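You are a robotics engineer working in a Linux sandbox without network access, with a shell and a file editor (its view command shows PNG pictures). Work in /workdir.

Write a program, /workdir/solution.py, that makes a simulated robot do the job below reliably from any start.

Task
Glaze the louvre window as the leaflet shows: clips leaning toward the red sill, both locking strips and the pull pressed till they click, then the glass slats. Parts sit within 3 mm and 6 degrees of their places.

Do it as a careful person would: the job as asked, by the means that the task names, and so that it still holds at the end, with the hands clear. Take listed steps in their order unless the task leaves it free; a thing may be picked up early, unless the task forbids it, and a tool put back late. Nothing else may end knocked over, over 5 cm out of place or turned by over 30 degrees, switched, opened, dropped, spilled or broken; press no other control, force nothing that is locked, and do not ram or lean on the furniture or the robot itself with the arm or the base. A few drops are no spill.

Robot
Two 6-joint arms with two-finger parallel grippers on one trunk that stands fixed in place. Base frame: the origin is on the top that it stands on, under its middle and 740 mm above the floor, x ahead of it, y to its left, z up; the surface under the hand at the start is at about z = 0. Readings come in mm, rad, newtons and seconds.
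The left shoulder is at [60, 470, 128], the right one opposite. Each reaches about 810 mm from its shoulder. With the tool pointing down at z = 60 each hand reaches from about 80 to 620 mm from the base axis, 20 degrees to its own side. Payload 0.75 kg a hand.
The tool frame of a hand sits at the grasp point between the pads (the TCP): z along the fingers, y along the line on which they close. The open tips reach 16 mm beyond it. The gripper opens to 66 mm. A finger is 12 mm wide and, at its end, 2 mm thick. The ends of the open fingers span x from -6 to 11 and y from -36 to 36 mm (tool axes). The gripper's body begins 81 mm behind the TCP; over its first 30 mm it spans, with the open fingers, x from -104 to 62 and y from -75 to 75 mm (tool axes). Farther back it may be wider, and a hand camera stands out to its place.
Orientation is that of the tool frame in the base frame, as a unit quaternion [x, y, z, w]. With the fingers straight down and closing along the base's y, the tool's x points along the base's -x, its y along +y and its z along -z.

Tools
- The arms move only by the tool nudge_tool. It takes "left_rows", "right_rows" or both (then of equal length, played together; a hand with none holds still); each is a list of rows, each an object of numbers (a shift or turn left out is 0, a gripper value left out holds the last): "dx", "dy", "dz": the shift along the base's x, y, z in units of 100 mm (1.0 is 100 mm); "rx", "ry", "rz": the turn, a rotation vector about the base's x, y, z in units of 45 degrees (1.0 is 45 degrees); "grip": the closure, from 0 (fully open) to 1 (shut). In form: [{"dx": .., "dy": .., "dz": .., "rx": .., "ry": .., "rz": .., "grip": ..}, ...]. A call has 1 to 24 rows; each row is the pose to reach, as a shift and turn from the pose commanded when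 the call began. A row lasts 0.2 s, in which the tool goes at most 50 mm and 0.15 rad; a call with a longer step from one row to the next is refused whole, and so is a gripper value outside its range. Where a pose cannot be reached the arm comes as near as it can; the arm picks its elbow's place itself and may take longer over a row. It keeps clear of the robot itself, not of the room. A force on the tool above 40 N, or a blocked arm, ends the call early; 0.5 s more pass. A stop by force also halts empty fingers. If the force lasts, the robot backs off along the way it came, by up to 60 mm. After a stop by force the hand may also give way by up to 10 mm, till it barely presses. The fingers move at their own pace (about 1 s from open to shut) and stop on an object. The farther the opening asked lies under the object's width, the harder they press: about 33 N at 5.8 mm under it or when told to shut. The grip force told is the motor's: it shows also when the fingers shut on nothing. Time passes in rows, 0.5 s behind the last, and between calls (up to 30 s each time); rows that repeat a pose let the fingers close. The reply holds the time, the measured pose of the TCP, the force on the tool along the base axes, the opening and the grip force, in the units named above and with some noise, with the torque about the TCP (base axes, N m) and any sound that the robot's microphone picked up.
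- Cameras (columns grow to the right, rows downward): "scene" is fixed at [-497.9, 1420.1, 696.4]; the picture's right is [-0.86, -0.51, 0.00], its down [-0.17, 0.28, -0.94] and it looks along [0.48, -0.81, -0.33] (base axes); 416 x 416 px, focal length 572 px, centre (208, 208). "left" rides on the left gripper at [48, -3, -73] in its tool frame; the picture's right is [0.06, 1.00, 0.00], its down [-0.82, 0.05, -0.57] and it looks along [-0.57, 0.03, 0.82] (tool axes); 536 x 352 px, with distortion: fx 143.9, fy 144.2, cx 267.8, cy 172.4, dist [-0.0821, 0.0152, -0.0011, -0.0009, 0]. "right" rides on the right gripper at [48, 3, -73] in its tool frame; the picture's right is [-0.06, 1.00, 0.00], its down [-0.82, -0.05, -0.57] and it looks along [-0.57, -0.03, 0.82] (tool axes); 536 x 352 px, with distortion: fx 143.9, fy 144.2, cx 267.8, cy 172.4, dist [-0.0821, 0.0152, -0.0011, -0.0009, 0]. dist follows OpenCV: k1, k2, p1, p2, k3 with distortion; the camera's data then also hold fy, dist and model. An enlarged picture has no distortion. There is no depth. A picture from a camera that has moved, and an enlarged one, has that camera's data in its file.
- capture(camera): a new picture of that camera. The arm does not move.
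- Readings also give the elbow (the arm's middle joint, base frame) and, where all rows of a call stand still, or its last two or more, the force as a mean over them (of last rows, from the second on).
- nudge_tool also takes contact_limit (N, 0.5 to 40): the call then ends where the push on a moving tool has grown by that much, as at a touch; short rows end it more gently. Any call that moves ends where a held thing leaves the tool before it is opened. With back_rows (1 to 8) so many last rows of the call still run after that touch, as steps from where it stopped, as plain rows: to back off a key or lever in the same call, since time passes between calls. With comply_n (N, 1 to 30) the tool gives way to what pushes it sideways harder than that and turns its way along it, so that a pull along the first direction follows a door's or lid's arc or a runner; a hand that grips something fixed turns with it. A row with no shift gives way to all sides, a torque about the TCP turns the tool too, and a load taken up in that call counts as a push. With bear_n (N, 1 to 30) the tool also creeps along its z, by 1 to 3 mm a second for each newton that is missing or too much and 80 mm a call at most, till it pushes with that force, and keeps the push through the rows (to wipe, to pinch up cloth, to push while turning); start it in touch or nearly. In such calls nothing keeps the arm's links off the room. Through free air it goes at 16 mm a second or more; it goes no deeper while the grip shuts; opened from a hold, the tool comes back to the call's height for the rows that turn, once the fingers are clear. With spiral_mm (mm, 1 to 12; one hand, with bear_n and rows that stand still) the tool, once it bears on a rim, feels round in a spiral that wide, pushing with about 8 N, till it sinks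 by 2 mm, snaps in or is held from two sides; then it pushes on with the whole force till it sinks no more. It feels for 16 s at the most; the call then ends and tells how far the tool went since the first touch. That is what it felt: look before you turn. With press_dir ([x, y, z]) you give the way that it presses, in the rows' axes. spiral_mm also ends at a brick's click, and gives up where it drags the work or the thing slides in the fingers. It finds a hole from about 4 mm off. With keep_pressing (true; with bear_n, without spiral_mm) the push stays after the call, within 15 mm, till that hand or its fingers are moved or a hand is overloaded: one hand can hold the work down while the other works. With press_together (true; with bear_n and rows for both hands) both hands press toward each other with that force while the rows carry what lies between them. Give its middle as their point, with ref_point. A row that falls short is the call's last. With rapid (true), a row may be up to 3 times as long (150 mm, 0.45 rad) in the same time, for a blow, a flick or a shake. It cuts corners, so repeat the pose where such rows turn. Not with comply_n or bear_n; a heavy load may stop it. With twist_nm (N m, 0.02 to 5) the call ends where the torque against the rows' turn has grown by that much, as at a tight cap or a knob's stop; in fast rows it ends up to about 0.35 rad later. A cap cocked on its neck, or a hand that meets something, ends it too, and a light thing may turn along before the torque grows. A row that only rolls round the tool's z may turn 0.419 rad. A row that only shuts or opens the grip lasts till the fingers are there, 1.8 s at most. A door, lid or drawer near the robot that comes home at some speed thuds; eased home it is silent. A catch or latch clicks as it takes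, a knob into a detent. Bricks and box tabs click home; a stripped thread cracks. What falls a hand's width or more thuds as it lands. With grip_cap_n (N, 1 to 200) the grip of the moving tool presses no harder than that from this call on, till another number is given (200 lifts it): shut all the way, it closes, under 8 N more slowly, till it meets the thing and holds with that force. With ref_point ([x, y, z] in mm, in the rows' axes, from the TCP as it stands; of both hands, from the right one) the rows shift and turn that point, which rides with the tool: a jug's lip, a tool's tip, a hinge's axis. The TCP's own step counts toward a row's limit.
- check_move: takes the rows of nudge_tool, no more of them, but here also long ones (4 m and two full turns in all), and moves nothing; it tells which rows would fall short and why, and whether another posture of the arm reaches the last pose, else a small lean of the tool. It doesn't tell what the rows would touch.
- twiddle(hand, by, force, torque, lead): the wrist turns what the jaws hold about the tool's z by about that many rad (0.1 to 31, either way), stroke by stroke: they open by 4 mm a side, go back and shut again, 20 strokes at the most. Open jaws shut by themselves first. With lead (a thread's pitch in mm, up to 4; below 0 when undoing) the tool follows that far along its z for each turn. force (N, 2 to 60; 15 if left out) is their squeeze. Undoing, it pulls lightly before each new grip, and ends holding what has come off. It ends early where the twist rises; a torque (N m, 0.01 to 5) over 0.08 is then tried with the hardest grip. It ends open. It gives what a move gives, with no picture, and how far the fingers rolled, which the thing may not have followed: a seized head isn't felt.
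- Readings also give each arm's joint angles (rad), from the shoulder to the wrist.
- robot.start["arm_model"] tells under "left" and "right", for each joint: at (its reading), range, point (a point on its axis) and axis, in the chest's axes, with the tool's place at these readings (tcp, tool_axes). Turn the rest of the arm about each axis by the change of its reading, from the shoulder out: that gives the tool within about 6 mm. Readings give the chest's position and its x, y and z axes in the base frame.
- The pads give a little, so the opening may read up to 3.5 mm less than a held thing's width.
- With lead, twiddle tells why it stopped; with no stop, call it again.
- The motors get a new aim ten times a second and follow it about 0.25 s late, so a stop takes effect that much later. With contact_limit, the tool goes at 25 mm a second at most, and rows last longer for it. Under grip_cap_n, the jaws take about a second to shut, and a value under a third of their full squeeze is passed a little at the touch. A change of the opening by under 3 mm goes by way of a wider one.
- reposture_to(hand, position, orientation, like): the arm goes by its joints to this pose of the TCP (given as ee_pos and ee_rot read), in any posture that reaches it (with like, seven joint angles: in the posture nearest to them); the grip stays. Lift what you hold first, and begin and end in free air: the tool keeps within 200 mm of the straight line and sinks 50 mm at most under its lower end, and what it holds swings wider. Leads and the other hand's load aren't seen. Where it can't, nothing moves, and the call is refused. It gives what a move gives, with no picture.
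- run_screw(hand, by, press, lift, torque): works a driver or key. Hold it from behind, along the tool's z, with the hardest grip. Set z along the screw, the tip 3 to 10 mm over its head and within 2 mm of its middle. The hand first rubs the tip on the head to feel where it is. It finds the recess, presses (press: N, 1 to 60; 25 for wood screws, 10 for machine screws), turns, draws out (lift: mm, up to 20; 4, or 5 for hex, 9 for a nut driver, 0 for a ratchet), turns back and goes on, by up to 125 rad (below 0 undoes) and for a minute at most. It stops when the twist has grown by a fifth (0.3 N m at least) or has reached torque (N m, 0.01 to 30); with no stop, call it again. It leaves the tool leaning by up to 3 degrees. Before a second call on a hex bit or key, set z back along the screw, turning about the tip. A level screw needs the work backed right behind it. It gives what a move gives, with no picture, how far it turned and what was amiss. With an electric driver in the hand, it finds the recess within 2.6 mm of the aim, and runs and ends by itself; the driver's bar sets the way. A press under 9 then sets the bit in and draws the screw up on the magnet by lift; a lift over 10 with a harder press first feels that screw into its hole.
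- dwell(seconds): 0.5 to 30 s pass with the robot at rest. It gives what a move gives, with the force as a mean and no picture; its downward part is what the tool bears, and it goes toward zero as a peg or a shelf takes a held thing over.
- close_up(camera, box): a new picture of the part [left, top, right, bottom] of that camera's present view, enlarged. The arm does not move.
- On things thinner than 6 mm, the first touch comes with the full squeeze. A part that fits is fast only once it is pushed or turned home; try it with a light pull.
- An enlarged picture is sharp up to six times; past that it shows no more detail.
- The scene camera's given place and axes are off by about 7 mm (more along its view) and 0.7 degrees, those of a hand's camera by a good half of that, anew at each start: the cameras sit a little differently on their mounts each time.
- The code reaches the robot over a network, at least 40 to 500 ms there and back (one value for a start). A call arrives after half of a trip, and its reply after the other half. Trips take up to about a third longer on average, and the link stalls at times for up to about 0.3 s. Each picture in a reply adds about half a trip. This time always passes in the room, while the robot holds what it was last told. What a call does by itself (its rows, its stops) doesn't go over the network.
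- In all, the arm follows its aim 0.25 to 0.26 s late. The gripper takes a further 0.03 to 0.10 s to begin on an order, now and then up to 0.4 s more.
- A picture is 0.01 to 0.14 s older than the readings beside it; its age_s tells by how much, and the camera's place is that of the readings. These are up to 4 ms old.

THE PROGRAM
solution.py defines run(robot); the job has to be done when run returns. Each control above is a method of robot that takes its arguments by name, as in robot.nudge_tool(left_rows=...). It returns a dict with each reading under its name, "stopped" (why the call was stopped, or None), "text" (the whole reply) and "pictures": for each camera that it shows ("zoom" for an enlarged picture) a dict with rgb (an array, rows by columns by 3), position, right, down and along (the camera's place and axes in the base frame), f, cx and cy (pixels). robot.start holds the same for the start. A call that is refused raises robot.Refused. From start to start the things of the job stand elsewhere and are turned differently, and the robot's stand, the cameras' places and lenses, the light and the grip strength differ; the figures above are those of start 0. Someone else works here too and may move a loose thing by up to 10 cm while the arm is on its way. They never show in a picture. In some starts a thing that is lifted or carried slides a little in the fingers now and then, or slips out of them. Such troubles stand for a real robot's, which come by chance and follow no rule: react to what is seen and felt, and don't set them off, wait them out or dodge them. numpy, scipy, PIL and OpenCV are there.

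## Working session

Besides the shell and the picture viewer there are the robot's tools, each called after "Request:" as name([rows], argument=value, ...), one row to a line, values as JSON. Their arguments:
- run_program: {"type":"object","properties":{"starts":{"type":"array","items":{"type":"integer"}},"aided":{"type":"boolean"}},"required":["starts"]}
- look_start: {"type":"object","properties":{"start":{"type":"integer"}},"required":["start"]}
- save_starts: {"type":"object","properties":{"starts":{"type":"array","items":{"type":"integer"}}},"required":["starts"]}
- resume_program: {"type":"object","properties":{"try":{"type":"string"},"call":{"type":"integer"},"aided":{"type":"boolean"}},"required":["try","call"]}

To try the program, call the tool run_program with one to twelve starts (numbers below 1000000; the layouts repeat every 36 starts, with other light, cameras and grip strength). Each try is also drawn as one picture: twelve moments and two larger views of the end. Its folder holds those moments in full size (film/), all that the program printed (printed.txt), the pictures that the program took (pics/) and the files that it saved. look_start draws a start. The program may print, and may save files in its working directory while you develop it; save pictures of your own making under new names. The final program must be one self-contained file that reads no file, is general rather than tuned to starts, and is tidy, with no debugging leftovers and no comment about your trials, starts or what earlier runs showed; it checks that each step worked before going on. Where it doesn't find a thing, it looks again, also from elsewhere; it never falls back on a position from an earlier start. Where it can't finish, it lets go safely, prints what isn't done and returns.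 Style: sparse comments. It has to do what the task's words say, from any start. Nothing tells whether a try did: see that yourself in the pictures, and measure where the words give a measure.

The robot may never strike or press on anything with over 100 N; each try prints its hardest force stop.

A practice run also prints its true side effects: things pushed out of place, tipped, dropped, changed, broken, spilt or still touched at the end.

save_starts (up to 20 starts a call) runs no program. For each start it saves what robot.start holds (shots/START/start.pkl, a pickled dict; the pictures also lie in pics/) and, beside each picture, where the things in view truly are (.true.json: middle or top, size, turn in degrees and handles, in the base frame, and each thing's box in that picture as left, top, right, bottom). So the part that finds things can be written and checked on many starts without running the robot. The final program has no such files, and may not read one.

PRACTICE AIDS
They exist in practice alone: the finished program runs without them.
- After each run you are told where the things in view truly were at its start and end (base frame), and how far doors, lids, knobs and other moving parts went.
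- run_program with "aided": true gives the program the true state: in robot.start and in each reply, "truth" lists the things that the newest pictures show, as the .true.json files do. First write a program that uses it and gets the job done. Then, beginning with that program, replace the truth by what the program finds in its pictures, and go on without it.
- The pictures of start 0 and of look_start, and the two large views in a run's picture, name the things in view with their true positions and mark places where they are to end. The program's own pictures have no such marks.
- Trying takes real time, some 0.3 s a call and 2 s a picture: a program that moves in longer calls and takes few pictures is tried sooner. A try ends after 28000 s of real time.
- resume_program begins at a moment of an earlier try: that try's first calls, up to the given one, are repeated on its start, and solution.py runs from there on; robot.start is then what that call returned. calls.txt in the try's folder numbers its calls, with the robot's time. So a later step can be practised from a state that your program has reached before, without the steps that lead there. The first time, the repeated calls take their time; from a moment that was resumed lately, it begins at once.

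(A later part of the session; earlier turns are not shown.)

```bash
cd /workdir; cat dev/base1.py; cat dev/geo.py; cat dev/fing.py; cat dev/lay.py
```

```text
import numpy as np, cv2, time, pickle
from scipy.spatial.transform import Rotation as Rot
np.set_printoptions(precision=2, suppress=True, linewidth=170)
def unit(v):
    v=np.asarray(v,float); return v/np.linalg.norm(v)
def rv(v): return Rot.from_rotvec(v).as_matrix()
def logR(R): return Rot.from_matrix(R).as_rotvec()
DOWN=np.diag([-1.,1,-1])
def Rz(d): return rv([0,0,np.radians(d)])
def Ry(d): return rv([0,np.radians(d),0])
def Rx(d): return rv([np.radians(d),0,0])
def pose(R=np.eye(3),p=(0,0,0)):
    T=np.eye(4);T[:3,:3]=R;T[:3,3]=p;return T
LO=np.array([-3.054,-1.815,.035,-3.054,-1.832,-3.054]);HI=np.array([3.054,1.221,3.106,3.054,2.199,3.054])
OFFS=[(0,0,0),(0,0,0),(59.55,0,300),(0,0,200),(0,0,100),(0,0,0)]
AX=[2,1,1,2,1,2]
def fk(sg,q):
    T=pose(p=[60,470*sg,128])
    for o,a,v in zip(OFFS,AX,q): T=T@pose(rv(np.eye(3)[a]*v),o)
    return T@pose(p=[0,0,199.8])
def ik(sg,T):
    w=T[:3,3]-199.8*T[:3,2]-[60,470*sg,128]
    q1=np.arctan2(w[1],w[0]); r=np.hypot(w[0],w[1]); d=np.linalg.norm(w); a=np.hypot(59.55,300); b=300; o=np.arctan2(59.55,300)
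    c=(d*d-a*a-b*b)/(2*a*b)
    if abs(c)>1: return None
    e=np.arccos(c); q2=np.arctan2(r,w[2])-np.arctan2(b*np.sin(e),a+b*c)-o; q3=e+o
    M=(rv([0,0,q1])@rv([0,q2+q3,0])).T@T[:3,:3]
    q=np.array([q1,q2,q3,np.arctan2(M[1,2],M[0,2]),np.arccos(M[2,2]),np.arctan2(M[2,1],-M[2,0])])
    return q if (q>LO+.05).all() and (q<HI-.05).all() and e>.25 else None
class Hand:
    def __init__(s,robot,name,st):
        s.robot,s.name,s.st=robot,name,st; s.sg=1 if name=='left' else -1
        s.cmd=pose(DOWN,s.T[:3,3])
    @property
    def T(s): return pose(Rot.from_quat(s.st['r'][s.name+'_ee_rot']).as_matrix(),s.st['r'][s.name+'_ee_pos'])
    @property
    def q(s): return np.array(s.st['r'][s.name+'_joint angles'])[[0,1,3,4,5,6]]*[-s.sg,1,1,-s.sg,1,-s.sg]
    def play(s,Ts,grip=None,**kw):
        for i in range(0,len(Ts),24):
            rows=[]
            for T in Ts[i:i+24]:
                row=dict(zip(('dx','dy','dz'),map(float,(T[:3,3]-s.cmd[:3,3])/100)));row.update(zip(('rx','ry','rz'),map(float,logR(T[:3,:3]@s.cmd[:3,:3].T)/(np.pi/4))))
                if grip is not None: row['grip']=grip
                rows.append(row)
            s.st['r']=s.robot.nudge_tool(**{s.name+'_rows':rows},**kw); s.cmd=T
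            if s.st['r']['stopped']: print('stopped',s.st['r']['stopped']);break
        return s.st['r']
    def jgo(s,T,hold=0):
        q0,q1=ik(s.sg,s.cmd),ik(s.sg,T)
        for n in range(1,200):
            Ts=[fk(s.sg,q0+(q1-q0)*i/n) for i in range(n+1)]
            if all(np.linalg.norm(a[:3,3]-b[:3,3])<45 and np.linalg.norm(logR(a[:3,:3]@b[:3,:3].T))<.14 for a,b in zip(Ts,Ts[1:])): break
        return s.play(Ts[1:]+[T]*hold)
    def sync(s,T):
        s.st['r']=s.robot.reposture_to(hand=s.name,position=list(map(float,T[:3,3])),orientation=list(map(float,Rot.from_matrix(T[:3,:3]).as_quat()))); s.cmd=T
        return s.st['r']
def slim(r): return {k:v for k,v in r.items() if k not in('truth','pictures')}
import numpy as np, cv2, pickle
from scipy.spatial.transform import Rotation as Rot
from scipy.optimize import least_squares
np.set_printoptions(precision=2, suppress=True, linewidth=170)
def unit(v):
    v=np.asarray(v,float); return v/np.linalg.norm(v,axis=-1,keepdims=True)
def rv(v): return Rot.from_rotvec(v).as_matrix()
def Rz(d): return rv([0,0,np.radians(d)])
def Ry(d): return rv([0,np.radians(d),0])
def Rx(d): return rv([np.radians(d),0,0])
def pose(R=np.eye(3),p=(0,0,0)):
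    T=np.eye(4);T[:3,:3]=R;T[:3,3]=p;return T
def inv(T): return pose(T[:3,:3].T,-T[:3,:3].T@T[:3,3])
def app(T,P): return np.asarray(P,float)@T[:3,:3].T+T[:3,3]
def twist(x): return pose(rv(x[3:6]),x[:3])
def campose(pic):
    R=np.array([pic['right'],pic['down'],pic['along']]).T
    U,_,V=np.linalg.svd(R)
    return pose(U@V,pic['position'])
def proj(pic,P):
    x,y=P[...,0]/P[...,2],P[...,1]/P[...,2]
    if 'dist' in pic:
        k1,k2,p1,p2,k3=pic['dist']; r2=x*x+y*y; k=1+r2*(k1+r2*(k2+r2*k3))
        x,y=x*k+2*p1*x*y+p2*(r2+2*x*x),y*k+p1*(r2+2*y*y)+2*p2*x*y
    return np.stack([pic['cx']+pic['f']*x,pic['cy']+pic.get('fy',pic['f'])*y],-1)
def box(x,y,z,T=np.eye(4),top=None):
    x2,y2=top or (x,y)
    return app(T,[[x[0],y[0],z[0]],[x[1],y[0],z[0]],[x[1],y[1],z[0]],[x[0],y[1],z[0]],[x2[0],y2[0],z[1]],[x2[1],y2[0],z[1]],[x2[1],y2[1],z[1]],[x2[0],y2[1],z[1]]])
def planes(V):
    from scipy.spatial import ConvexHull
    return np.unique(np.round(ConvexHull(V).equations,6),axis=0)
def blocked(pl,P,c):
    num=-(P@pl[:,:3].T+pl[:,3]); den=(c-P)@pl[:,:3].T
    with np.errstate(divide='ignore',invalid='ignore'): t=num/den
    lo=np.where(den<0,t,0).max(1); hi=np.where(den>0,t,1).min(1)
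    return (np.maximum(lo,0)<np.minimum(hi,1))
def prism_edges(V):
    k=len(V)//2
    return [(V[i],V[(i+1)%k]) for i in range(k)]+[(V[k+i],V[k+(i+1)%k]) for i in range(k)]+[(V[i],V[k+i]) for i in range(k)]
SPH=unit(np.random.default_rng(0).normal(size=(150,3)))
def creases(pieces,segs,step):
    """(segment index, fraction, outward direction) of samples on real convex creases"""
    pl=[planes(V) for V in pieces]; out=[]
    for i,(a,b) in enumerate(segs):
        n=max(1,int(np.linalg.norm(b-a)/step))
        for f in (np.arange(n)+.5)/n:
            Q=a+(b-a)*f+.08*SPH
            ins=np.zeros(len(Q),bool)
            for p in pl: ins|=((Q@p[:,:3].T+p[:,3]).max(1)<0)
            if .05<ins.mean()<.41: out.append((i,f,unit(-SPH[ins].mean(0))))
    return out
def measure(pic,uv,nr,rng):
    im=pic.setdefault('_g',cv2.GaussianBlur(pic['rgb'].astype(np.float32),(0,0),.7))
    s=np.arange(-rng-1,rng+1.01,.5); tg=np.stack([-nr[:,1],nr[:,0]],1); prof=0
    for o in (-1.5,0,1.5):
        q=(uv+o*tg)[:,None]+s[None,:,None]*nr[:,None]
        prof=prof+cv2.remap(im,q[...,0].astype(np.float32),q[...,1].astype(np.float32),cv2.INTER_LINEAR,borderMode=cv2.BORDER_REPLICATE)/3
    g=np.linalg.norm(prof[:,2:]-prof[:,:-2],axis=2); s=s[1:-1]
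    pk=(g[:,1:-1]>=g[:,:-2])&(g[:,1:-1]>g[:,2:])&(g[:,1:-1]>3)
    sc=np.where(pk,np.minimum(g[:,1:-1],30)**.7*np.exp(-.5*(s[1:-1]/(rng*.6))**2),0)
    j=sc.argmax(1)+1; i=np.arange(len(j))
    a,b,c=g[i,j-1],g[i,j],g[i,j+1]
    return s[j]+.25*(a-c)/np.minimum(a-2*b+c,-1e-6), sc.max(1)>0, b
def fit_shape(fn,par,free,pics,Ts,ranges,step=2,occ=None,extra=None,verbose=True):
    par=dict(par)
    for rng in ranges:
        pieces,segs,marks=fn(par); cr=creases(pieces,segs,step)
        for i,(a,b) in enumerate(marks):
            n=max(1,int(np.linalg.norm(b-a)/step*2))
            cr+=[(len(segs)+i,f,np.array([0,0,1.])) for f in (np.arange(n)+.5)/n]
        I=np.array([c[0] for c in cr]);Fr=np.array([c[1] for c in cr])[:,None];O=np.array([c[2] for c in cr])
        def pts(p):
            _,s,m=fn(p); S=np.array(s+m); return S[I,0]*(1-Fr)+S[I,1]*Fr,unit(S[I,1]-S[I,0])
        P,D=pts(par); pl=[planes(V) for V in pieces]; obs=[]
        for pic,T in zip(pics,Ts):
            c=inv(T)[:3,3]; vis=np.ones(len(P),bool)
            for p in pl: vis&=~blocked(p,P+.15*O,c)
            Pc=app(T,P); uv=proj(pic,Pc); t=proj(pic,app(T,P+.1*D))-uv; h,w=pic['rgb'].shape[:2]
            vis&=(Pc[:,2]>10)&(uv[:,0]>3)&(uv[:,1]>3)&(uv[:,0]<w-4)&(uv[:,1]<h-4)&(np.linalg.norm(Pc[:,:2],axis=1)<2.2*Pc[:,2])
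            if occ is not None: vis&=~occ(pic,Pc)
            k=np.flatnonzero(vis); t=unit(t[k]); nr=np.stack([t[:,1],-t[:,0]],1)
            d,ok,g=measure(pic,uv[k],nr,rng)
            obs.append((k[ok],(uv[k]+d[:,None]*nr)[ok],nr[ok],np.minimum(g[ok]/20,1),uv[k]))
        fr=free(rng) if callable(free) else free
        def res(x):
            p=dict(par);p.update(zip(fr,x)); P,_=pts(p); r=[]
            for j,(pic,T,(k,m,nr,w,_)) in enumerate(zip(pics,Ts,obs)):
                r.append(w*((proj(pic,app(T@twist(x[len(fr)+6*j:][:6]),P[k]))-m)*nr).sum(1))
            r.append([.3*(p[k]-par[k]) for k in fr]); r.append(x[len(fr):]*np.tile([.02]*3+[3]*3,len(pics)))
            if extra: r.append(extra(p))
            return np.concatenate(r)
        s=least_squares(res,np.r_[[par[k] for k in fr],np.zeros(6*len(pics))],loss='cauchy',f_scale=max(.3,rng/6),x_scale=np.r_[np.ones(len(fr)),np.tile([1,1,1,.01,.01,.01],len(pics))],max_nfev=12)
        par.update(zip(fr,s.x)); Ts=[T@twist(s.x[len(fr)+6*j:][:6]) for j,T in enumerate(Ts)]
        if verbose: print(rng,'med',round(np.median(abs(s.fun)),3),len(s.fun))
    ims=[]
    for pic,o in zip(pics,obs):
        im=cv2.resize(pic['rgb'][...,::-1],None,fx=2,fy=2,interpolation=cv2.INTER_CUBIC)
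        for u in o[4]: cv2.circle(im,tuple(np.int32((u*2+.5)*8)),9,(0,0,255),-1,cv2.LINE_AA,3)
        ims.append(im)
    return par,Ts,ims
def sheet(ims,cols,f,sc=1):
    H=max(i.shape[0] for i in ims);W=max(i.shape[1] for i in ims)
    M=np.zeros((H*((len(ims)+cols-1)//cols),W*cols,3),np.uint8)
    for k,i in enumerate(ims): M[k//cols*H:k//cols*H+i.shape[0],k%cols*W:k%cols*W+i.shape[1]]=i
    cv2.imwrite(f,cv2.resize(M,None,fx=sc,fy=sc,interpolation=cv2.INTER_AREA))
def ray(pic,uv):
    K=np.array([[pic['f'],0,pic['cx']],[0,pic.get('fy',pic['f']),pic['cy']],[0,0,1]])
    q=cv2.undistortPoints(np.asarray(uv,float).reshape(-1,1,2),K,np.asarray(pic.get('dist',np.zeros(5)),float)).reshape(-1,2)
    return np.c_[q,np.ones(len(q))]
def pnp(pic,P,uv,T):
    s=least_squares(lambda x:(proj(pic,app(T@twist(x),P))-uv).ravel(),np.zeros(6),x_scale=[1,1,1,.01,.01,.01])
    return T@twist(s.x),s.fun
from geo import *
def mountR(n):
    sg=1 if n=='left' else -1
    al=unit([-.5735,.034*sg,.8182]); r=np.array([.0595*sg,1,0]); r=unit(r-al*(r@al)); return np.array([r,np.cross(al,r),al]).T
def mount(n): return pose(mountR(n),[47.3,-3*(1 if n=='left' else -1),-72.8])
FP=dict(ax=8.4,bx=-1.5,th=.8,hx=-25.7,hy=6.5,kx=18.8,ky=20.5)
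def fsegs(p,w):
    out=[]
    for s in (-1,1):
        Y=lambda y:s*(w/2+y)
        A=np.array([p['ax'],Y(0),16]);B=np.array([p['bx'],Y(0),16]);A2=np.array([p['ax'],Y(p['th']),16])
        H=np.array([p['hx'],Y(p['hy']),-53]);K=np.array([p['kx'],Y(p['ky']),-33])
        out+=[(A,B,6),(B,B+(H-B)*.9,30),(A2,A2+(K-A2)*.55,20)]
    P=np.concatenate([a+(b-a)*((np.arange(n)+.7)/(n+.4))[:,None] for a,b,n in out]); D=np.concatenate([np.tile(unit(b-a),(n,1)) for a,b,n in out])
    return P,D
def hulls(w):
    out=[]
    for s in (-1,1):
        for V in ([(-2,-.3,16.5),(9,-.3,16.5),(-2,2,16.5),(9,2,16.5),(20,17,-33),(20,4,-33),(23,5,-53),(23,24,-53),(-27,6,-53),(-27,24,-53)],
                  [(x,y,z) for y in (5.5,26) for x,z in ((20,-34),(28,-44),(31,-50),(31,-57),(27,-62),(-27,-62),(-27,-50))],
                  [(x,y,z) for x in (-22,22) for y,z in ((7,-60),(28,-60),(7,-82),(44,-82))]):
            V=np.array(V,float);V[:,1]=s*(V[:,1]+w/2);out.append(V)
    out.append(box((-104,25),(-75,75),(-110,-81)))
    return out
def fitmount(pic,w,M,FP=FP):
    P,D=fsegs(FP,w)
    g=cv2.GaussianBlur(pic['rgb'].astype(np.float32).mean(2),(0,0),1)
    def pr(d):
        T=inv(pose(M[:3,:3],M[:3,3]+d)); uv=proj(pic,app(T,P)); t=unit(proj(pic,app(T,P+.1*D))-uv); return uv,np.stack([t[:,1],-t[:,0]],1)
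    uv,nr=pr(np.zeros(3)); side=np.sign(P[:,1]); 
    Q=P+np.c_[0*side,side*3,0*side]; Q[:,0]=Q[:,0]*.8+.7
    sg=np.sign(((proj(pic,app(inv(M),Q))-uv)*nr).sum(1))[:,None]
    G=np.mgrid[-12:12.1:1.5,-9:9.1:1.5,-12:12.1:1.5].reshape(3,-1).T
    U=proj(pic,(P[None]-M[:3,3]-G[:,None])@M[:3,:3]); lg=np.log(g+10)
    sm=lambda U:cv2.remap(lg,U[...,0].astype(np.float32),U[...,1].astype(np.float32),cv2.INTER_LINEAR)
    sc=np.clip(sm(U-2*sg*nr)-sm(U+2*sg*nr),-.3,.3).mean(1); d=G[sc.argmax()]
    for rng in (3,2,1.5):
        uv,nr=pr(d); m,ok,gr=measure(pic,uv,nr,rng); m=uv+m[:,None]*nr; wt=ok*np.minimum(gr/15,1)
        s=least_squares(lambda x:wt*((pr(x)[0]-m)*nr).sum(1),d,loss='cauchy',f_scale=.3); d=s.x
    return pose(M[:3,:3],M[:3,3]+d),d,s.fun,(m,nr,wt)
def fmask(pic,w,M):
    m=np.zeros(pic['rgb'].shape[:2],np.uint8); h,W=m.shape
    d=ray(pic,np.mgrid[0:W:2,0:h:2].reshape(2,-1).T)@M[:3,:3].T; c=M[:3,3]; b=np.zeros(len(d),bool)
    for V in hulls(w): b|=blocked(planes(V),c+d*200,c)
    return cv2.resize(b.reshape(-1,(h+1)//2).T.astype(np.uint8),(W,h),interpolation=cv2.INTER_NEAREST)
if __name__=='__main__':
    pics=[(n,pickle.load(open(f'../shots/{s}/start.pkl','rb'))['pictures'][n]) for s in range(36) for n in ('left','right')]
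    for it in range(2):
        R=[fitmount(p,65.9,mount(n)) for n,p in pics]; d=np.array([r[1] for r in R])
        print(d[::2].mean(0),d[1::2].mean(0),d.std(0),abs(d).max(0),np.median([np.median(abs(r[2])) for r in R]),max([np.median(abs(r[2])) for r in R]))
        def res(x):
            P,_=fsegs(dict(zip(FP,x)),65.9)
            return np.concatenate([r[3][2]*((proj(p,app(inv(r[0]),P))-r[3][0])*r[3][1]).sum(1) for (n,p),r in zip(pics,R)]+[x-list(FP.values())])
        x=least_squares(res,list(FP.values()),loss='cauchy',f_scale=.3).x; FP.update(zip(FP,x)); print(x)
    ims=[]
    for i in (1,38,39,17):
        p=pics[i][1]; im=(255*(p['rgb'][...,::-1]/255.)**.6).astype(np.uint8).copy(); m=fmask(p,65.9,R[i][0])
        cv2.drawContours(im,cv2.findContours(m,cv2.RETR_LIST,cv2.CHAIN_APPROX_NONE)[0],-1,(0,0,255));ims.append(im)
    sheet(ims,2,'../v/a.png')
import json,numpy as np
from geo import *
def things(s):
    T={}
    for c in ['scene','left','right']:
        for t in json.load(open(f'/workdir/shots/{s}/pics/000_{c}.true.json'))['things']: T[(t['name'],tuple(t['centre']))]=t
    return list(T.values())
```

View /workdir/start0/pics/000_scene.png

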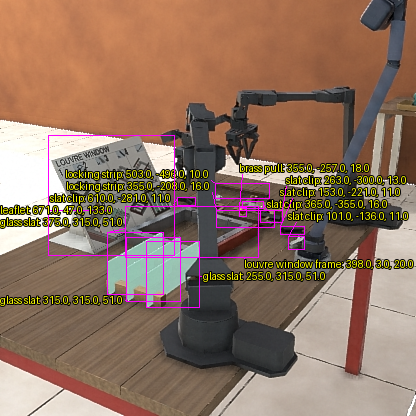

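View /workdir/start0/pics/000_left.png

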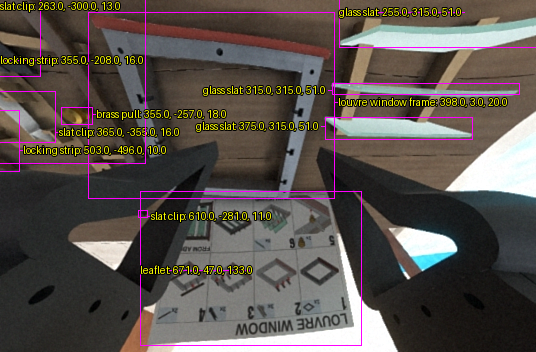

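```bash
cd /workdir; cat dev/t7.py dev/t8.py dev/t9.py dev/t10.py; cat solution.py | tail -40; cat summ.py; python3 summ.py 0 1; ls v
```

```text
from t5 import *
from base1 import fk
D=pickle.load(open('cal.pkl','rb'))
pics=[l[4] for d in D for l in d[0]]; Ts=[T for d in D for T in d[2]]; grp=[2*i+(l[0]=='right') for i,d in enumerate(D) for l in d[0]]
free=list(par); lens=np.zeros((6,4))
def P2(pic,l): 
    q=dict(f=pic['f']*(1+l[0]/100),fy=pic['fy']*(1+l[0]/100),cx=pic['cx']+l[1],cy=pic['cy']+l[2],dist=pic['dist']+[l[3]/100,0,0,0,0]); return q
for rng in (3,2,2,1.5,1.5):
    pieces,segs,marks=frame(par); cr=creases(pieces,segs,3)
    for i,(a,b) in enumerate(marks):
        if a[0]>100 and 5<a[1]<40: continue
        n=max(1,int(np.linalg.norm(b-a)/1.5)); cr+=[(len(segs)+i,f,np.array([0,0,1.])) for f in (np.arange(n)+.5)/n]
    I=np.array([c[0] for c in cr]);Fr=np.array([c[1] for c in cr])[:,None];O=np.array([c[2] for c in cr])
    def pts(p):
        _,s,m=frame(p); S=np.array(s+m); return S[I,0]*(1-Fr)+S[I,1]*Fr,unit(S[I,1]-S[I,0])
    P,Dn=pts(par); dP=[(pts({**par,k:par[k]+.01})[0]-P)/.01 for k in free]; pl=[planes(V) for V in pieces]
    ng=len(free)+24; Hs=np.zeros((ng,ng));bs=np.zeros(ng);loc=[];meds=[];infos=[]
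    for pic,T,g in zip(pics,Ts,grp):
        c=inv(T)[:3,3]; vis=np.ones(len(P),bool); L=P2(pic,lens[g])
        for p in pl: vis&=~blocked(p,P+.15*O,c)
        Pc=app(T,P); uv=proj(L,Pc); t=proj(L,app(T,P+.1*Dn))-uv
        vis&=(Pc[:,2]>10)&(uv>3).all(1)&(uv<[532,348]).all(1)&(np.linalg.norm(Pc[:,:2],axis=1)<2.2*Pc[:,2])&~occ(pic,Pc)
        vis&=(I<len(segs))|(np.linalg.norm(Pc,axis=1)<190)
        k=np.flatnonzero(vis); t=unit(t[k]); nr=np.stack([t[:,1],-t[:,0]],1); uv=uv[k]
        d,ok,gr=measure(pic,uv,nr,rng); w=ok*np.minimum(gr/20,1)**2/(1+(d/(rng/5))**2)
        f=lambda L,T,Q:((proj(L,app(T,Q[k]))-uv)*nr).sum(1)
        Jg=np.zeros((len(k),ng))
        for j in range(len(free)): Jg[:,j]=f(L,T,P+.01*dP[j])/.01
        for j in range(4): Jg[:,len(free)+4*g+j]=f(P2(pic,lens[g]+.01*np.eye(4)[j]),T,P)/.01
        Jl=np.stack([f(L,twist(e*1e-4)@T,P)/1e-4 for e in np.eye(6)],1)
        A=(Jl.T*w)@Jl+np.diag([1e-3]*3+[10]*3);B=(Jl.T*w)@Jg;a=Jl.T@(w*d); Ai=np.linalg.inv(A)
        med=np.median(abs(d[ok])); meds.append(med); infos.append(A)
        if med<.3 or rng>2: Hs+=(Jg.T*w)@Jg-B.T@Ai@B;bs+=Jg.T@(w*d)-B.T@Ai@a
        loc.append((Ai,a,B))
    x=np.linalg.solve(Hs+np.eye(ng)*.5,bs)
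    for k,v in zip(free,x): par[k]+=v
    lens+=x[len(free):].reshape(6,4)
    Ts=[twist(Ai@(a-B@x))@T for T,(Ai,a,B) in zip(Ts,loc)]
    print(rng,np.median(meds),np.sum(np.array(meds)>.3))
print({k:round(float(v),2) for k,v in par.items()});print(lens)
pickle.dump([(g,l[0],l[1],{k:v for k,v in l[3].items()},campose(l[4]),T,A,m) for g,l,T,A,m in zip(grp,[l for d in D for l in d[0]],Ts,infos,meds)]+[[(d[1],d[3]) for d in D]],open('cal2.pkl','wb'))
from fing import *
from base1 import fk,ik,OFFS,AX,logR
D=pickle.load(open('cal2.pkl','rb')); meta=D.pop()
def Q(n,r):
    sg=1 if n=='left' else -1
    return np.array(r[n+'_joint angles'])[[0,1,3,4,5,6]]*[-sg,1,1,-sg,1,-sg]
def links(sg,q):
    T=pose(p=[60,470*sg,128]);o=[]
    for of,a,v in zip(OFFS,AX,q): T=T@pose(rv(np.eye(3)[a]*v),of);o.append(T)
    return o
MASS=[(1,.79,(20,0,210)),(2,.32,(0,0,105)),(3,.41,(0,0,255-200)),(4,.12,(0,0,45)),(5,.75,(-12,0,110))]
def tau(sg,q):
    L=links(sg,q);t=np.zeros(6)
    for k,m,c in MASS:
        p=app(L[k],c)
        for j in range(k+1): t[j]+=np.cross(p-L[j][:3,3],[0,0,-9.81e-3*m])@L[j][:3,AX[j]]
    return t
if __name__=='__main__':
 for terms in (['off'],['off','grav'],['off','grav','sign'],['off','grav','dir'],['off','grav','base'],['off','grav','sin'],['off','grav','sign','dir','base','sin']):
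  print(terms)
  for g in range(6):
    obs=[d for d in D if d[0]==g and d[7]<.25]; n=obs[0][1]; sg=1 if n=='left' else -1
    fr,M=meta[g//2]; W=pose(Rz(fr['yaw']),fr['centre'][:2]+[0])
    qs=[Q(n,o[3]) for o in obs]; ts=[tau(sg,q) for q in qs]
    er=[np.tanh((q-ik(sg,o[2])-[0,.003*t[1],.0035*t[2],0,0,0])/.003) for q,o,t in zip(qs,obs,ts)]
    def res(x,full=False):
        r=[]
        for o,q,t,e in zip(obs,qs,ts,er):
            dq=x[:6].copy()
            if 'grav' in terms: dq+=x[6:12]*t
            if 'sign' in terms: dq+=x[12:18]*np.tanh(t/.05)
            if 'dir' in terms: dq+=x[18:24]*e
            if 'sin' in terms: dq+=x[39:45]*np.sin(q)+x[45:51]*np.cos(q)
            T=fk(sg,q+dq*1e-3)@M[n]@twist(x[24:30]*[1,1,1,1e-3,1e-3,1e-3])
            if 'base' in terms: T=twist(x[33:39]*[1,1,1,1e-3,1e-3,1e-3])@T
            E=inv(T)@W@twist([x[30],x[31],0,0,0,x[32]*1e-3])@inv(o[5]); e6=np.r_[E[:3,3],logR(E[:3,:3])]
            C=np.linalg.inv(o[6])*.3+np.diag([.2**2]*3+[.001**2]*3)
            r.append(np.r_[app(E,[0,0,120])-[0,0,120],np.degrees(e6[3:])] if full else np.linalg.solve(np.linalg.cholesky(C),e6))
        if full: return np.array(r)
        return np.r_[np.concatenate(r),x/np.r_[[40]*6,[1,10,10,30,30,50],[10]*12,[1]*3,[8]*3,.5,.5,8,[5]*3,[20]*3,[20]*12]]
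    s=least_squares(res,np.zeros(51),loss='soft_l1'); x=s.x; R=res(x,True)
    np.set_printoptions(precision=1)
    print('  ',g,'cost %.0f'%s.cost,'mm',np.sqrt((R[:,:3]**2).sum(1).mean()).round(2),'deg',np.sqrt((R[:,3:]**2).sum(1).mean()).round(2),'off',x[:6],'grav',x[7:12],'mnt',x[24:30],*[x[a:b] for k,a,b in (('sign',12,18),('dir',18,24),('base',33,39)) if k in terms and len(terms)<4])
from t8 import *
from scipy.optimize import minimize
log=pickle.load(open('../runs/006_start0/log.pkl','rb'))
off=np.array([20.1,8.4,-7.2,-57.5,8.1,55.7])*1e-3; M=meta[0][1]['right']@twist([-.5,.5,-1.8,.0019,0,.0033])
def clip(p):
    C=pose(Rx(p['phi'])); W,T,g,L=p['W'],p['T']/2,p['g']/2,p['L']
    pcs=[box((0,p['tw']),(-T,T),(0,L),C),box((0,W),(-T,-g),(0,L),C),box((0,W),(g,T),(0,L),C),box((0,W),(-T,T),(0,p['tb']),C)]
    for s in (-1,1):
        F=C@pose(Rx(-s*p['fa']),[0,s*g,L]); pcs.append(box((p['fx'],W),sorted((0,s*p['ft'])),(0,p['fl']),F))
    F=C@pose(Ry(-p['wa']),[p['tw'],0,L]); pcs.append(box((-p['wt'],0),(-p['wy'],p['wy']),(0,p['wl']),F))
    y,z0,z1=p['y'],p['z0'],p['z1'];a,b=-p['nl'],-p['nl']-p['ht'];hw,nw,c=p['hw']/2,p['nw']/2,p['c']
    pcs+=[box((a,p['nx']),(y-nw,y+nw),(p['nz'],z1)),box((b,a),(y-hw,y+hw),(z0+p['ch'],z1)),box((b+c,a-c),(y-hw+c,y+hw-c),(z0,z0+p['ch']),top=((b,a),(y-hw,y+hw)))]
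    return pcs,[e for V in pcs for e in prism_edges(V)],[]
par=dict(phi=30,W=15,T=12,g=6.5,L=66,tw=3,tb=3,fa=15,ft=2.5,fl=7,fx=2.5,wa=15,wt=2,wy=5,wl=7,y=-3,z0=-4,z1=18,nl=6.5,ht=7.5,hw=13.5,nw=5.5,c=1,ch=2,nx=2,nz=-2)
if __name__=='__main__':
    pics=[l[2] for l in log[:9]]
    for p in pics: p['cx']-=.5;p['cy']-=.5
    cams=[fk(-1,Q('right',l[1])+off)@M for l in log[:9]]
    # corners of the upper wall's face, clicked: bottom/back, bottom/open, top/open
    clicks={7:[(811-536,728-704),(868-536,733-704),(830-536,1001-704)],6:[(390,850-704),(394,906-704),(166,953-704)],2:[(1191-1072,148),(1189-1072,91),(1454-1072,143)],0:[(168,238),(134,198),(357,19)],3:[(191,413-352),(252,379-352),(341,595-352)],4:[(851-536,434-352),(905-536,465-352),(787-536,635-352)],5:[(1449-1072,530-352),(1450-1072,567-352),(1232-1072,606-352)],1:[(703-536,236),(668-536,208),(874-536,38)]}
    X=[]
    for j in range(3):
        A=[];b=[]
        for i,c in clicks.items():
            d=unit(cams[i][:3,:3]@ray(pics[i],c[j])[0]);m=np.eye(3)-np.outer(d,d);A.append(m);b.append(m@cams[i][:3,3])
        X.append(np.linalg.lstsq(np.vstack(A),np.concatenate(b),rcond=None)[0])
    X=np.array(X);print(X,np.linalg.norm(np.diff(X,axis=0),axis=1))
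    Cc=pose(Rx(30)); P3=app(Cc,[[0,6,0],[15,6,0],[15,7.4,72.3]])
    R,_=Rot.align_vectors(X-X.mean(0),P3-P3.mean(0));Wd=pose(R.as_matrix(),X.mean(0)-R.apply(P3.mean(0)))
    Ts=[inv(c)@Wd for c in cams]
    for i,c in clicks.items():
        s=least_squares(lambda x:np.r_[(proj(pics[i],app(Ts[i]@twist(x),P3))-c).ravel(),x[3:]*200,x[:3]*.3],np.zeros(6));Ts[i]=Ts[i]@twist(s.x)
    idx=list(clicks);pics=[pics[i] for i in idx];Ts=[Ts[i] for i in idx]
    par,Ts,ims=fit_shape(clip,par,lambda r:['y','z0','z1','nl','ht','hw','T','L','W'] if r>4 else [k for k in par if k!='phi'],pics,Ts,[10,8,6,4,3,2,2],step=1.2)
    print({k:round(float(v),2) for k,v in par.items()}); V=np.concatenate(clip(par)[0]);print(V.min(0),V.max(0),np.ptp(V,axis=0))
    for i,T in zip(idx,Ts): E=cams[i]@T; print(app(E,(V.min(0)+V.max(0))/2),np.degrees(np.arccos(E[2,2])),np.linalg.norm(T[:3,3]))
    out=[]
    for im,p,T in zip(ims,pics,Ts):
        u=proj(p,app(T,V))*2;c=((u.min(0)+u.max(0))/2).astype(int);out.append(cv2.getRectSubPix(im,(600,560),tuple(map(float,c))))
    sheet([out[i] for i in (0,1,2,4,5,6)],3,'../v/a.png');pickle.dump((par,Ts,idx),open('clip.pkl','wb'))
from lay import *
from base1 import ik,DOWN
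def ok(T):
    return ''.join(n for n,sg in (('L',1),('R',-1)) if any(ik(sg,T@pose(Rz(f))) is not None for f in (0,180)))
def rng(fn,vals):
    o={a:[v for v in vals if a in ok(fn(v))] for a in 'LR'}
    return ' '.join('%s%d:%d'%(a,v[0],v[-1]) for a,v in o.items() if v) or 'NONE'
XG=Rz(90)@DOWN
for s in range(36):
    th=things(s); f=[t for t in th if 'frame' in t['name']][0]; W=pose(Rz(f['yaw']),f['centre'][:2]+[0])
    A=range(-45,46,5)
    sl=[rng(lambda b:W@pose(Rx(-b)@XG,[sx*112,y+8-25,22+43+15])@pose(p=[0,0,-12]),A) for sx in (-1,1) for y in (-54,96)]
    sla=[rng(lambda g:W@pose(Rx(30),[0,y+8,22])@pose(Ry(g)@DOWN,[0,0,94+60]),A) for y in (-54,96)]
    print(s,f['yaw'],'| clips',' , '.join(sl),'| slat',' , '.join(sla))
            s.st['r']=s.robot.nudge_tool(**{s.name+'_rows':rows},**kw); s.cmd=T
            if s.st['r']['stopped']: print('stopped',s.st['r']['stopped']);break
        return s.st['r']
    def jgo(s,T,hold=0):
        q0,q1=ik(s.sg,s.cmd),ik(s.sg,T)
        for n in range(1,200):
            Ts=[fk(s.sg,q0+(q1-q0)*i/n) for i in range(n+1)]
            if all(np.linalg.norm(a[:3,3]-b[:3,3])<45 and np.linalg.norm(logR(a[:3,:3]@b[:3,:3].T))<.14 for a,b in zip(Ts,Ts[1:])): break
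        return s.play(Ts[1:]+[T]*hold)
    def sync(s,T):
        s.st['r']=s.robot.reposture_to(hand=s.name,position=list(map(float,T[:3,3])),orientation=list(map(float,Rot.from_matrix(T[:3,:3]).as_quat()))); s.cmd=T
        return s.st['r']
def slim(r): return {k:v for k,v in r.items() if k not in('truth','pictures')}
def run(robot):
    st={'r':robot.start}
    L,Rr=Hand(robot,'left',st),Hand(robot,'right',st)
    log=[]
    def shot(n,box=None,cmd=None):
        r=robot.close_up(camera=n,box=box) if box else robot.capture(camera=n)
        log.append((n,slim(st['r']),list(r['pictures'].values())[0]))
    Rr.sync(pose(DOWN,[300,-400,200])); L.sync(pose(DOWN,[300,300,250]))
    Rr.jgo(pose(Ry(-55)@DOWN,[560,-520,300]))
    for g in (0,.4,.75,1):
        Rr.play([Rr.cmd]*5,grip=g); print(g,st['r']['right_gripper_width'],st['r']['right_gripper_force'])
        shot('right'); shot('right',[180,110,356,226])
    Rr.play([Rr.cmd]*5,grip=.7)
    P=np.array([330,0,200.])
    TR=pose(Rx(45)@Rz(0)@DOWN,P)
    Rr.jgo(TR)
    for R,d in ((Rx(-45)@Rz(-90)@DOWN,90),(Rx(-10)@Ry(-30)@Rz(-30)@DOWN,110),(Rx(-60)@Rz(-90)@DOWN,60)):
        T=pose(R,P+R@[-10,0,-d]+[0,0,20])
        if ik(1,T) is None: print('no');continue
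        L.jgo(T); shot('left',[130,60,406,242])
    shot('scene',[100,60,300,260])
    R=Rx(-45)@Rz(-90)@DOWN
    for d in (60,40,30,20,10,0):
        T=pose(R,P+R@[0,0,-d]+[0,0,0]); L.jgo(T) if d==60 else L.play([T])
        print(d,L.T[:3,3]-T[:3,3],st['r']['left_force'],st['r']['text'].split('chest axes')[-1][54:])
    shot('left',[130,60,406,242]);shot('right',[130,60,406,242]);shot('scene',[150,110,270,230])
    pickle.dump(log,open('log.pkl','wb'))
import json,glob,sys,pickle
for s in map(int,sys.argv[1:]):
    T={}
    for c in ['scene','left','right']:
        for t in json.load(open(f'shots/{s}/pics/000_{c}.true.json'))['things']:
            T[(t['name'],tuple(t['centre']))]=t
    d=pickle.load(open(f'shots/{s}/start.pkl','rb'))
    print('==',s,d['left_ee_pos'],d['right_ee_pos'],d['arm_model']['left']['point'][0],d['arm_model']['right']['point'][0],d['chest position'])
    by={}
    for (n,c),t in T.items(): by.setdefault(n,[]).append('(%d,%d,%d y%d t%d)'%(*c,t['yaw'],t['tilt']))
    for n,v in by.items(): print('  ',n.split()[-1],' '.join(v))
== 0 [345.7, 67.5, 220.2] [347.8, -230.4, 222.9] [60.0, 470.0, -48.0] [60.0, -470.0, -48.0] [-0.1, 0.1, 128.0]
   frame (398,3,20 y-96 t0)
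   clip (101,-136,11 y156 t66) (365,-355,16 y-100 t64) (540,-361,11 y109 t66) (153,-221,11 y-42 t66) (263,-300,13 y-90 t64) (610,-281,11 y90 t66)
   slat (255,315,51 y-90 t0) (315,315,51 y-90 t0) (375,315,51 y-90 t0)
   strip (355,-208,16 y-90 t0) (503,-496,10 y-92 t0)
   pull (355,-257,18 y30 t0)
   leaflet (671,47,133 y-90 t0)
== 1 [309.9, 171.7, 286.8] [335.8, -101.7, 221.4] [60.0, 470.0, -48.0] [60.0, -470.0, -48.0] [0.1, -0.2, 128.2]
   frame (278,143,20 y-89 t0)
   clip (60,-332,11 y-72 t66) (493,-221,11 y92 t66) (322,-196,27 y108 t39) (547,-296,11 y96 t66) (69,-206,11 y69 t66) (270,-409,11 y-73 t66)
   slat (205,465,51 y-90 t0) (265,465,51 y-90 t0) (325,465,51 y-90 t0)
   strip (305,-58,16 y-90 t0) (305,-112,16 y-90 t0)
   pull (469,16,18 y-87 t0)
   leaflet (626,172,133 y-90 t0)
a.png
a0.png
a18.png
a9.png
b.png
r11.png
r15.png
r17.png
r19.png
r2.png
r20.png
r22.png
r27.png
r33.png
r34.png
r6.png
r8.png
```

```bash
cd /workdir; cat dev/t2.py dev/t5.py; cat mont.py; ls runs/006_start0 runs/006_start0/pics | head -70; cat runs/006_start0/calls.txt | head -5; cat runs/006_start0/pics/$(ls runs/006_start0/pics | grep json | sed -n 5p)
```

```text
from geo import *
log=pickle.load(open('../runs/007_start0/log.pkl','rb'))
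def circle(c,r,n=16):
    a=np.arange(n+1)*2*np.pi/n; P=np.c_[c[0]+r*np.cos(a),c[1]+r*np.sin(a),np.full(n+1,c[2])]
    return list(zip(P[:-1],P[1:]))
def frame(p):
    xi,xo,H=p['xi'],p['xo'],p['H']; y0,y1=p['y0'],146
    pcs=[box((-156,156),(-146,y0),(0,40)),box((-xi,xi),(y0,p['yi0']),(0,H)),box((-xi,xi),(p['yi1'],y1),(0,H))]
    segs=[];marks=[]
    for s in (-1,1):
        pcs.append(box(sorted((s*xi,s*xo)),(y0,y1),(0,H)))
        for k in range(3):
            y=p['s%d'%k]; a,b=xi+p['nl'],xi+p['nl']+p['ht']; nw,hw=p['nw']/2,p['hw']/2
            Q=np.array([[s*xi,y-nw,H],[s*a,y-nw,H],[s*a,y-hw,H],[s*b,y-hw,H],[s*b,y+hw,H],[s*a,y+hw,H],[s*a,y+nw,H],[s*xi,y+nw,H]])
            marks+=list(zip(Q[:-1],Q[1:]))
        marks+=circle((s*p['hx'],p['hy0'],H),p['hr'])+circle((s*p['hx'],p['hy1'],H),p['hr'])
    marks+=circle((0,p['py'],H),p['pr'])
    for V in pcs: segs+=prism_edges(V)[4:8]
    return pcs,segs,marks
par=dict(xi=120,xo=148,H=36,y0=-134,yi0=-108,yi1=120,s0=-52,s1=23,s2=98,nl=5,ht=9,nw=7,hw=15,hx=134,hy0=-112,hy1=128,hr=4,py=-121,pr=4.5)
W=pose(Rz(-96),[398,3,0])
pics=[l[2] for l in log[:16]]
Ts=[inv(campose(p))@W for p in pics]
T,r=pnp(pics[2],np.array([[134,-112,36],[-134,-112,36],[-134,128,36],[0,-121,36],[129,-52,36],[-129,-52,36],[-129,23,36],[-129,98,36]]),np.array([[69,51],[342,92],[297,268],[214,61],[95,124],[323,152],[310,209],[299,253]]),Ts[2]); print(r)
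E=campose(pics[2])@T@inv(W); print(E[:3,3],np.degrees(Rot.from_matrix(E[:3,:3]).as_rotvec()))
for i in range(6): Ts[i]=inv(campose(pics[i]))@E@W
def occ(pic,Pc):
    m=pic.get('_m')
    if m is None:
        g=cv2.GaussianBlur(pic['rgb'],(0,0),2).astype(int); m=(g.max(2)<75)&(g[...,0]-g[...,2]<8); m[:150]=0
        n,lab=cv2.connectedComponents(m.astype(np.uint8)); keep=[l for l in set(lab[-1])|set(lab[150:,0])|set(lab[150:,-1]) if l]
        m=pic['_m']=cv2.dilate(np.isin(lab,keep).astype(np.uint8),np.ones((15,15)))
    uv=np.clip(proj(pic,Pc),0,[535,350]).astype(int); return m[uv[:,1],uv[:,0]]>0
par,T6,ims=fit_shape(frame,par,list(par),pics[:6],Ts[:6],[6,4,3,2,1.5],step=3,occ=occ)
print({k:round(float(v),2) for k,v in par.items()})
for p,T in zip(pics,T6):
    E=inv(campose(p))@W@inv(T); print(E[:3,3],np.degrees(Rot.from_matrix(E[:3,:3]).as_rotvec()))
sheet([ims[2],ims[3]],2,'../v/a.png',.8)
pickle.dump((par,T6),open('f6.pkl','wb'))
from fing import *
src=open('t2.py').read(); exec(src[src.index('def circle'):src.index('par=dict')])
def occ(pic,Pc):
    uv=np.clip(proj(pic,Pc),0,[535,351]).astype(int); return pic['_m'][uv[:,1],uv[:,0]]>0
par=dict(xi=120.5,xo=148,H=38,y0=-134,yi0=-112,yi1=122,s0=-54,s1=21,s2=96,nl=5,ht=8,nw=6.5,hw=14.5,hx=134.5,hy0=-115,hy1=126,hr=3.2,py=-123.5,pr=4.2)
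g=np.mgrid[-155:156:4.,-150:151:4.].reshape(2,-1).T
top=(abs(g[:,0])<147)&(g[:,1]>-133)&(g[:,1]<145)&~((abs(g[:,0])<122)&(g[:,1]>-113)&(g[:,1]<123))
G=np.c_[g[top],np.full(top.sum(),38)]
from scipy.optimize import minimize
from scipy.ndimage import map_coordinates
def coarse(pic,T):
    im=cv2.GaussianBlur(pic['rgb'].astype(np.float32),(0,0),1)+5
    m=((im[...,2]/im[...,0]>.97)&(im[...,1]>60)&(im[...,1]/im[...,2]<1.02)&(im[...,1]<235)&(pic['_m']==0)).astype(np.float32)
    Pc=app(T,G); uv=proj(pic,Pc); k=(Pc[:,2]>20)&~occ(pic,Pc)&(uv>5).all(1)&(uv<[530,346]).all(1)&(np.linalg.norm(Pc[:,:2],axis=1)<2*Pc[:,2])
    x=np.zeros(6)
    for sg in (8,4,2):
        b=cv2.GaussianBlur(m,(0,0),sg)
        f=lambda x:-map_coordinates(b,proj(pic,app(twist(x*[1,1,1,.005,.005,.005])@T,G[k])).T[::-1],order=1,mode='nearest').mean()+(x[:3]**2).sum()*(1e-3 if sg>3 else 2e-4)
        x=minimize(f,x,method='Powell',options=dict(xtol=.1,ftol=1e-3)).x
    return twist(x*[1,1,1,.005,.005,.005])@T
if __name__=='__main__':
  out=[]
  for s in (0,9,18):
    log,steps,fr,st=pickle.load(open(f'../runs/008_start{s}/log.pkl','rb'))
    s0=pickle.load(open(f'../shots/{s}/start.pkl','rb'))
    M={n:fitmount(s0['pictures'][n],65.9,mount(n))[0] for n in ('left','right')}
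    K={n:cv2.dilate(fmask(s0['pictures'][n],65.9,M[n]),np.ones((7,7))) for n in M}
    for k in K.values(): k[290:]=1
    W=pose(Rz(fr['yaw']),fr['centre'][:2]+[0]); Ts=[];ims=[]
    for n,_,_,r,p in log:
        p['_m']=K[n]
        T=coarse(p,inv(pose(Rot.from_quat(r[n+'_ee_rot']).as_matrix(),r[n+'_ee_pos'])@M[n])@W)
        _,(T,),(im,)=fit_shape(frame,par,[],[p],[T],[5,3,2],step=4,occ=occ,verbose=False); Ts.append(T);ims.append(im[:560])
        p.pop('_g');
    sheet([ims[i] for i in (1,2,25,26)],2,f'../v/a{s}.png',.8)
    out.append((log,fr,Ts,M))
  pickle.dump(out,open('cal.pkl','wb'))
import sys,cv2,numpy as np
# mont.py out cols scale files...
out,cols,sc=sys.argv[1],int(sys.argv[2]),float(sys.argv[3])
ims=[]
for f in sys.argv[4:]:
    rot=f.endswith('@r'); f=f.replace('@r','')
    im=cv2.imread(f)
    if rot: im=im[::-1,::-1].copy()
    im=cv2.resize(im,None,fx=sc,fy=sc,interpolation=cv2.INTER_CUBIC if sc>1 else cv2.INTER_AREA)
    cv2.putText(im,f.split('/')[-1][:-4],(3,12),0,0.4,(0,255,255),1)
    ims.append(im)
H=max(i.shape[0] for i in ims);W=max(i.shape[1] for i in ims)
rows=(len(ims)+cols-1)//cols
M=np.zeros((H*rows,W*cols,3),np.uint8)
for k,i in enumerate(ims): M[k//cols*H:k//cols*H+i.shape[0],k%cols*W:k%cols*W+i.shape[1]]=i
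cv2.imwrite(out,M)
runs/006_start0:
calls.txt
film
film.png
log.pkl
pics
printed.txt
solution.py

runs/006_start0/pics:
000_left.json
000_left.png
000_right.json
000_right.png
000_scene.json
000_scene.png
003_zoom.json
003_zoom.png
006_zoom.json
006_zoom.png
008_zoom.json
008_zoom.png
010_zoom.json
010_zoom.png
013_zoom.json
013_zoom.png
015_zoom.json
015_zoom.png
017_zoom.json
017_zoom.png
020_zoom.json
020_zoom.png
024_zoom.json
024_zoom.png
028_zoom.json
028_zoom.png
030_zoom.json
030_zoom.png
034_zoom.json
034_zoom.png
035_right.json
035_right.png
037_zoom.json
037_zoom.png
038_right.json
038_right.png
1 1.4 s nudge_tool
2 4.6 s nudge_tool
3 4.6 s close_up
4 5.8 s nudge_tool
5 5.9 s close_up
{"position": [559.9, -278.5, 123.7], "right": [0.9738, -0.2257, 0.0286], "down": [-0.1374, -0.4832, 0.8647], "along": [-0.1814, -0.8459, -0.5015], "f": 423.1, "cx": 278.1, "cy": 360.9, "age_s": 0.11}
```

```bash
cd /workdir; python3 mont.py v/a.png 3 1 shots/{0,6,15,19,22,27}/pics/000_right.png; ls shots/0 shots/0/pics; python3 -c "
import json;print(json.load(open('shots/0/pics/000_right.true.json')))"
```

```text
shots/0:
pics
start.pkl

shots/0/pics:
000_left.json
000_left.png
000_left.true.json
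000_right.json
000_right.png
000_right.true.json
000_scene.json
000_scene.png
000_scene.true.json
{'time_s': 0.0, 'things': [{'name': 'louvre window frame', 'centre': [398.0, 3.0, 20.0], 'size': [312.0, 292.0, 40.0], 'yaw': -96.0, 'tilt': 0, 'foot_top_z': [0.0, 40.0], 'box': [305, -82, 710, 186]}, {'name': 'slat clip', 'centre': [101.0, -136.0, 11.0], 'size': [29.0, 48.0, 70.0], 'yaw': 156.0, 'tilt': 66, 'foot_top_z': [-26.0, 47.0]}, {'name': 'slat clip', 'centre': [365.0, -355.0, 16.0], 'size': [29.0, 48.0, 70.0], 'yaw': -100.0, 'tilt': 64, 'foot_top_z': [-24.0, 57.0], 'box': [199, 93, 224, 135]}, {'name': 'slat clip', 'centre': [540.0, -361.0, 11.0], 'size': [29.0, 48.0, 70.0], 'yaw': 109.0, 'tilt': 66, 'foot_top_z': [-26.0, 47.0], 'box': [218, 169, 242, 193]}, {'name': 'slat clip', 'centre': [153.0, -221.0, 11.0], 'size': [29.0, 48.0, 70.0], 'yaw': -42.0, 'tilt': 66, 'foot_top_z': [-26.0, 47.0]}, {'name': 'slat clip', 'centre': [263.0, -300.0, 13.0], 'size': [29.0, 48.0, 70.0], 'yaw': -90.0, 'tilt': 64, 'foot_top_z': [-27.0, 54.0], 'box': [216, 10, 241, 73]}, {'name': 'slat clip', 'centre': [610.0, -281.0, 11.0], 'size': [29.0, 48.0, 70.0], 'yaw': 90.0, 'tilt': 66, 'foot_top_z': [-26.0, 47.0], 'box': [256, 189, 268, 209]}, {'name': 'glass slat', 'centre': [255.0, 315.0, 51.0], 'size': [232.0, 5.0, 90.0], 'yaw': -90.0, 'tilt': 0, 'foot_top_z': [6.0, 96.0]}, {'name': 'glass slat', 'centre': [315.0, 315.0, 51.0], 'size': [232.0, 5.0, 90.0], 'yaw': -90.0, 'tilt': 0, 'foot_top_z': [6.0, 96.0], 'box': [627, 10, 664, 27]}, {'name': 'glass slat', 'centre': [375.0, 315.0, 51.0], 'size': [232.0, 5.0, 90.0], 'yaw': -90.0, 'tilt': 0, 'foot_top_z': [6.0, 96.0], 'box': [525, 73, 641, 101]}, {'name': 'locking strip', 'centre': [355.0, -208.0, 16.0], 'size': [21.0, 276.0, 20.0], 'yaw':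 -90.0, 'tilt': 0, 'foot_top_z': [6.0, 26.0], 'box': [276, -13, 296, 168]}, {'name': 'locking strip', 'centre': [503.0, -496.0, 10.0], 'size': [21.0, 276.0, 20.0], 'yaw': -92.0, 'tilt': 0, 'foot_top_z': [0.0, 20.0], 'box': [146, 119, 186, 185]}, {'name': 'brass pull', 'centre': [355.0, -257.0, 18.0], 'size': [26.0, 26.0, 35.0], 'yaw': 30.0, 'tilt': 0, 'foot_top_z': [0.0, 35.0], 'box': [251, 96, 267, 113]}, {'name': 'leaflet', 'centre': [671.0, 47.0, 133.0], 'size': [420.0, 193.0, 265.0], 'yaw': -90.0, 'tilt': 0, 'foot_top_z': [0.0, 265.0], 'box': [298, 184, 448, 338]}]}
```

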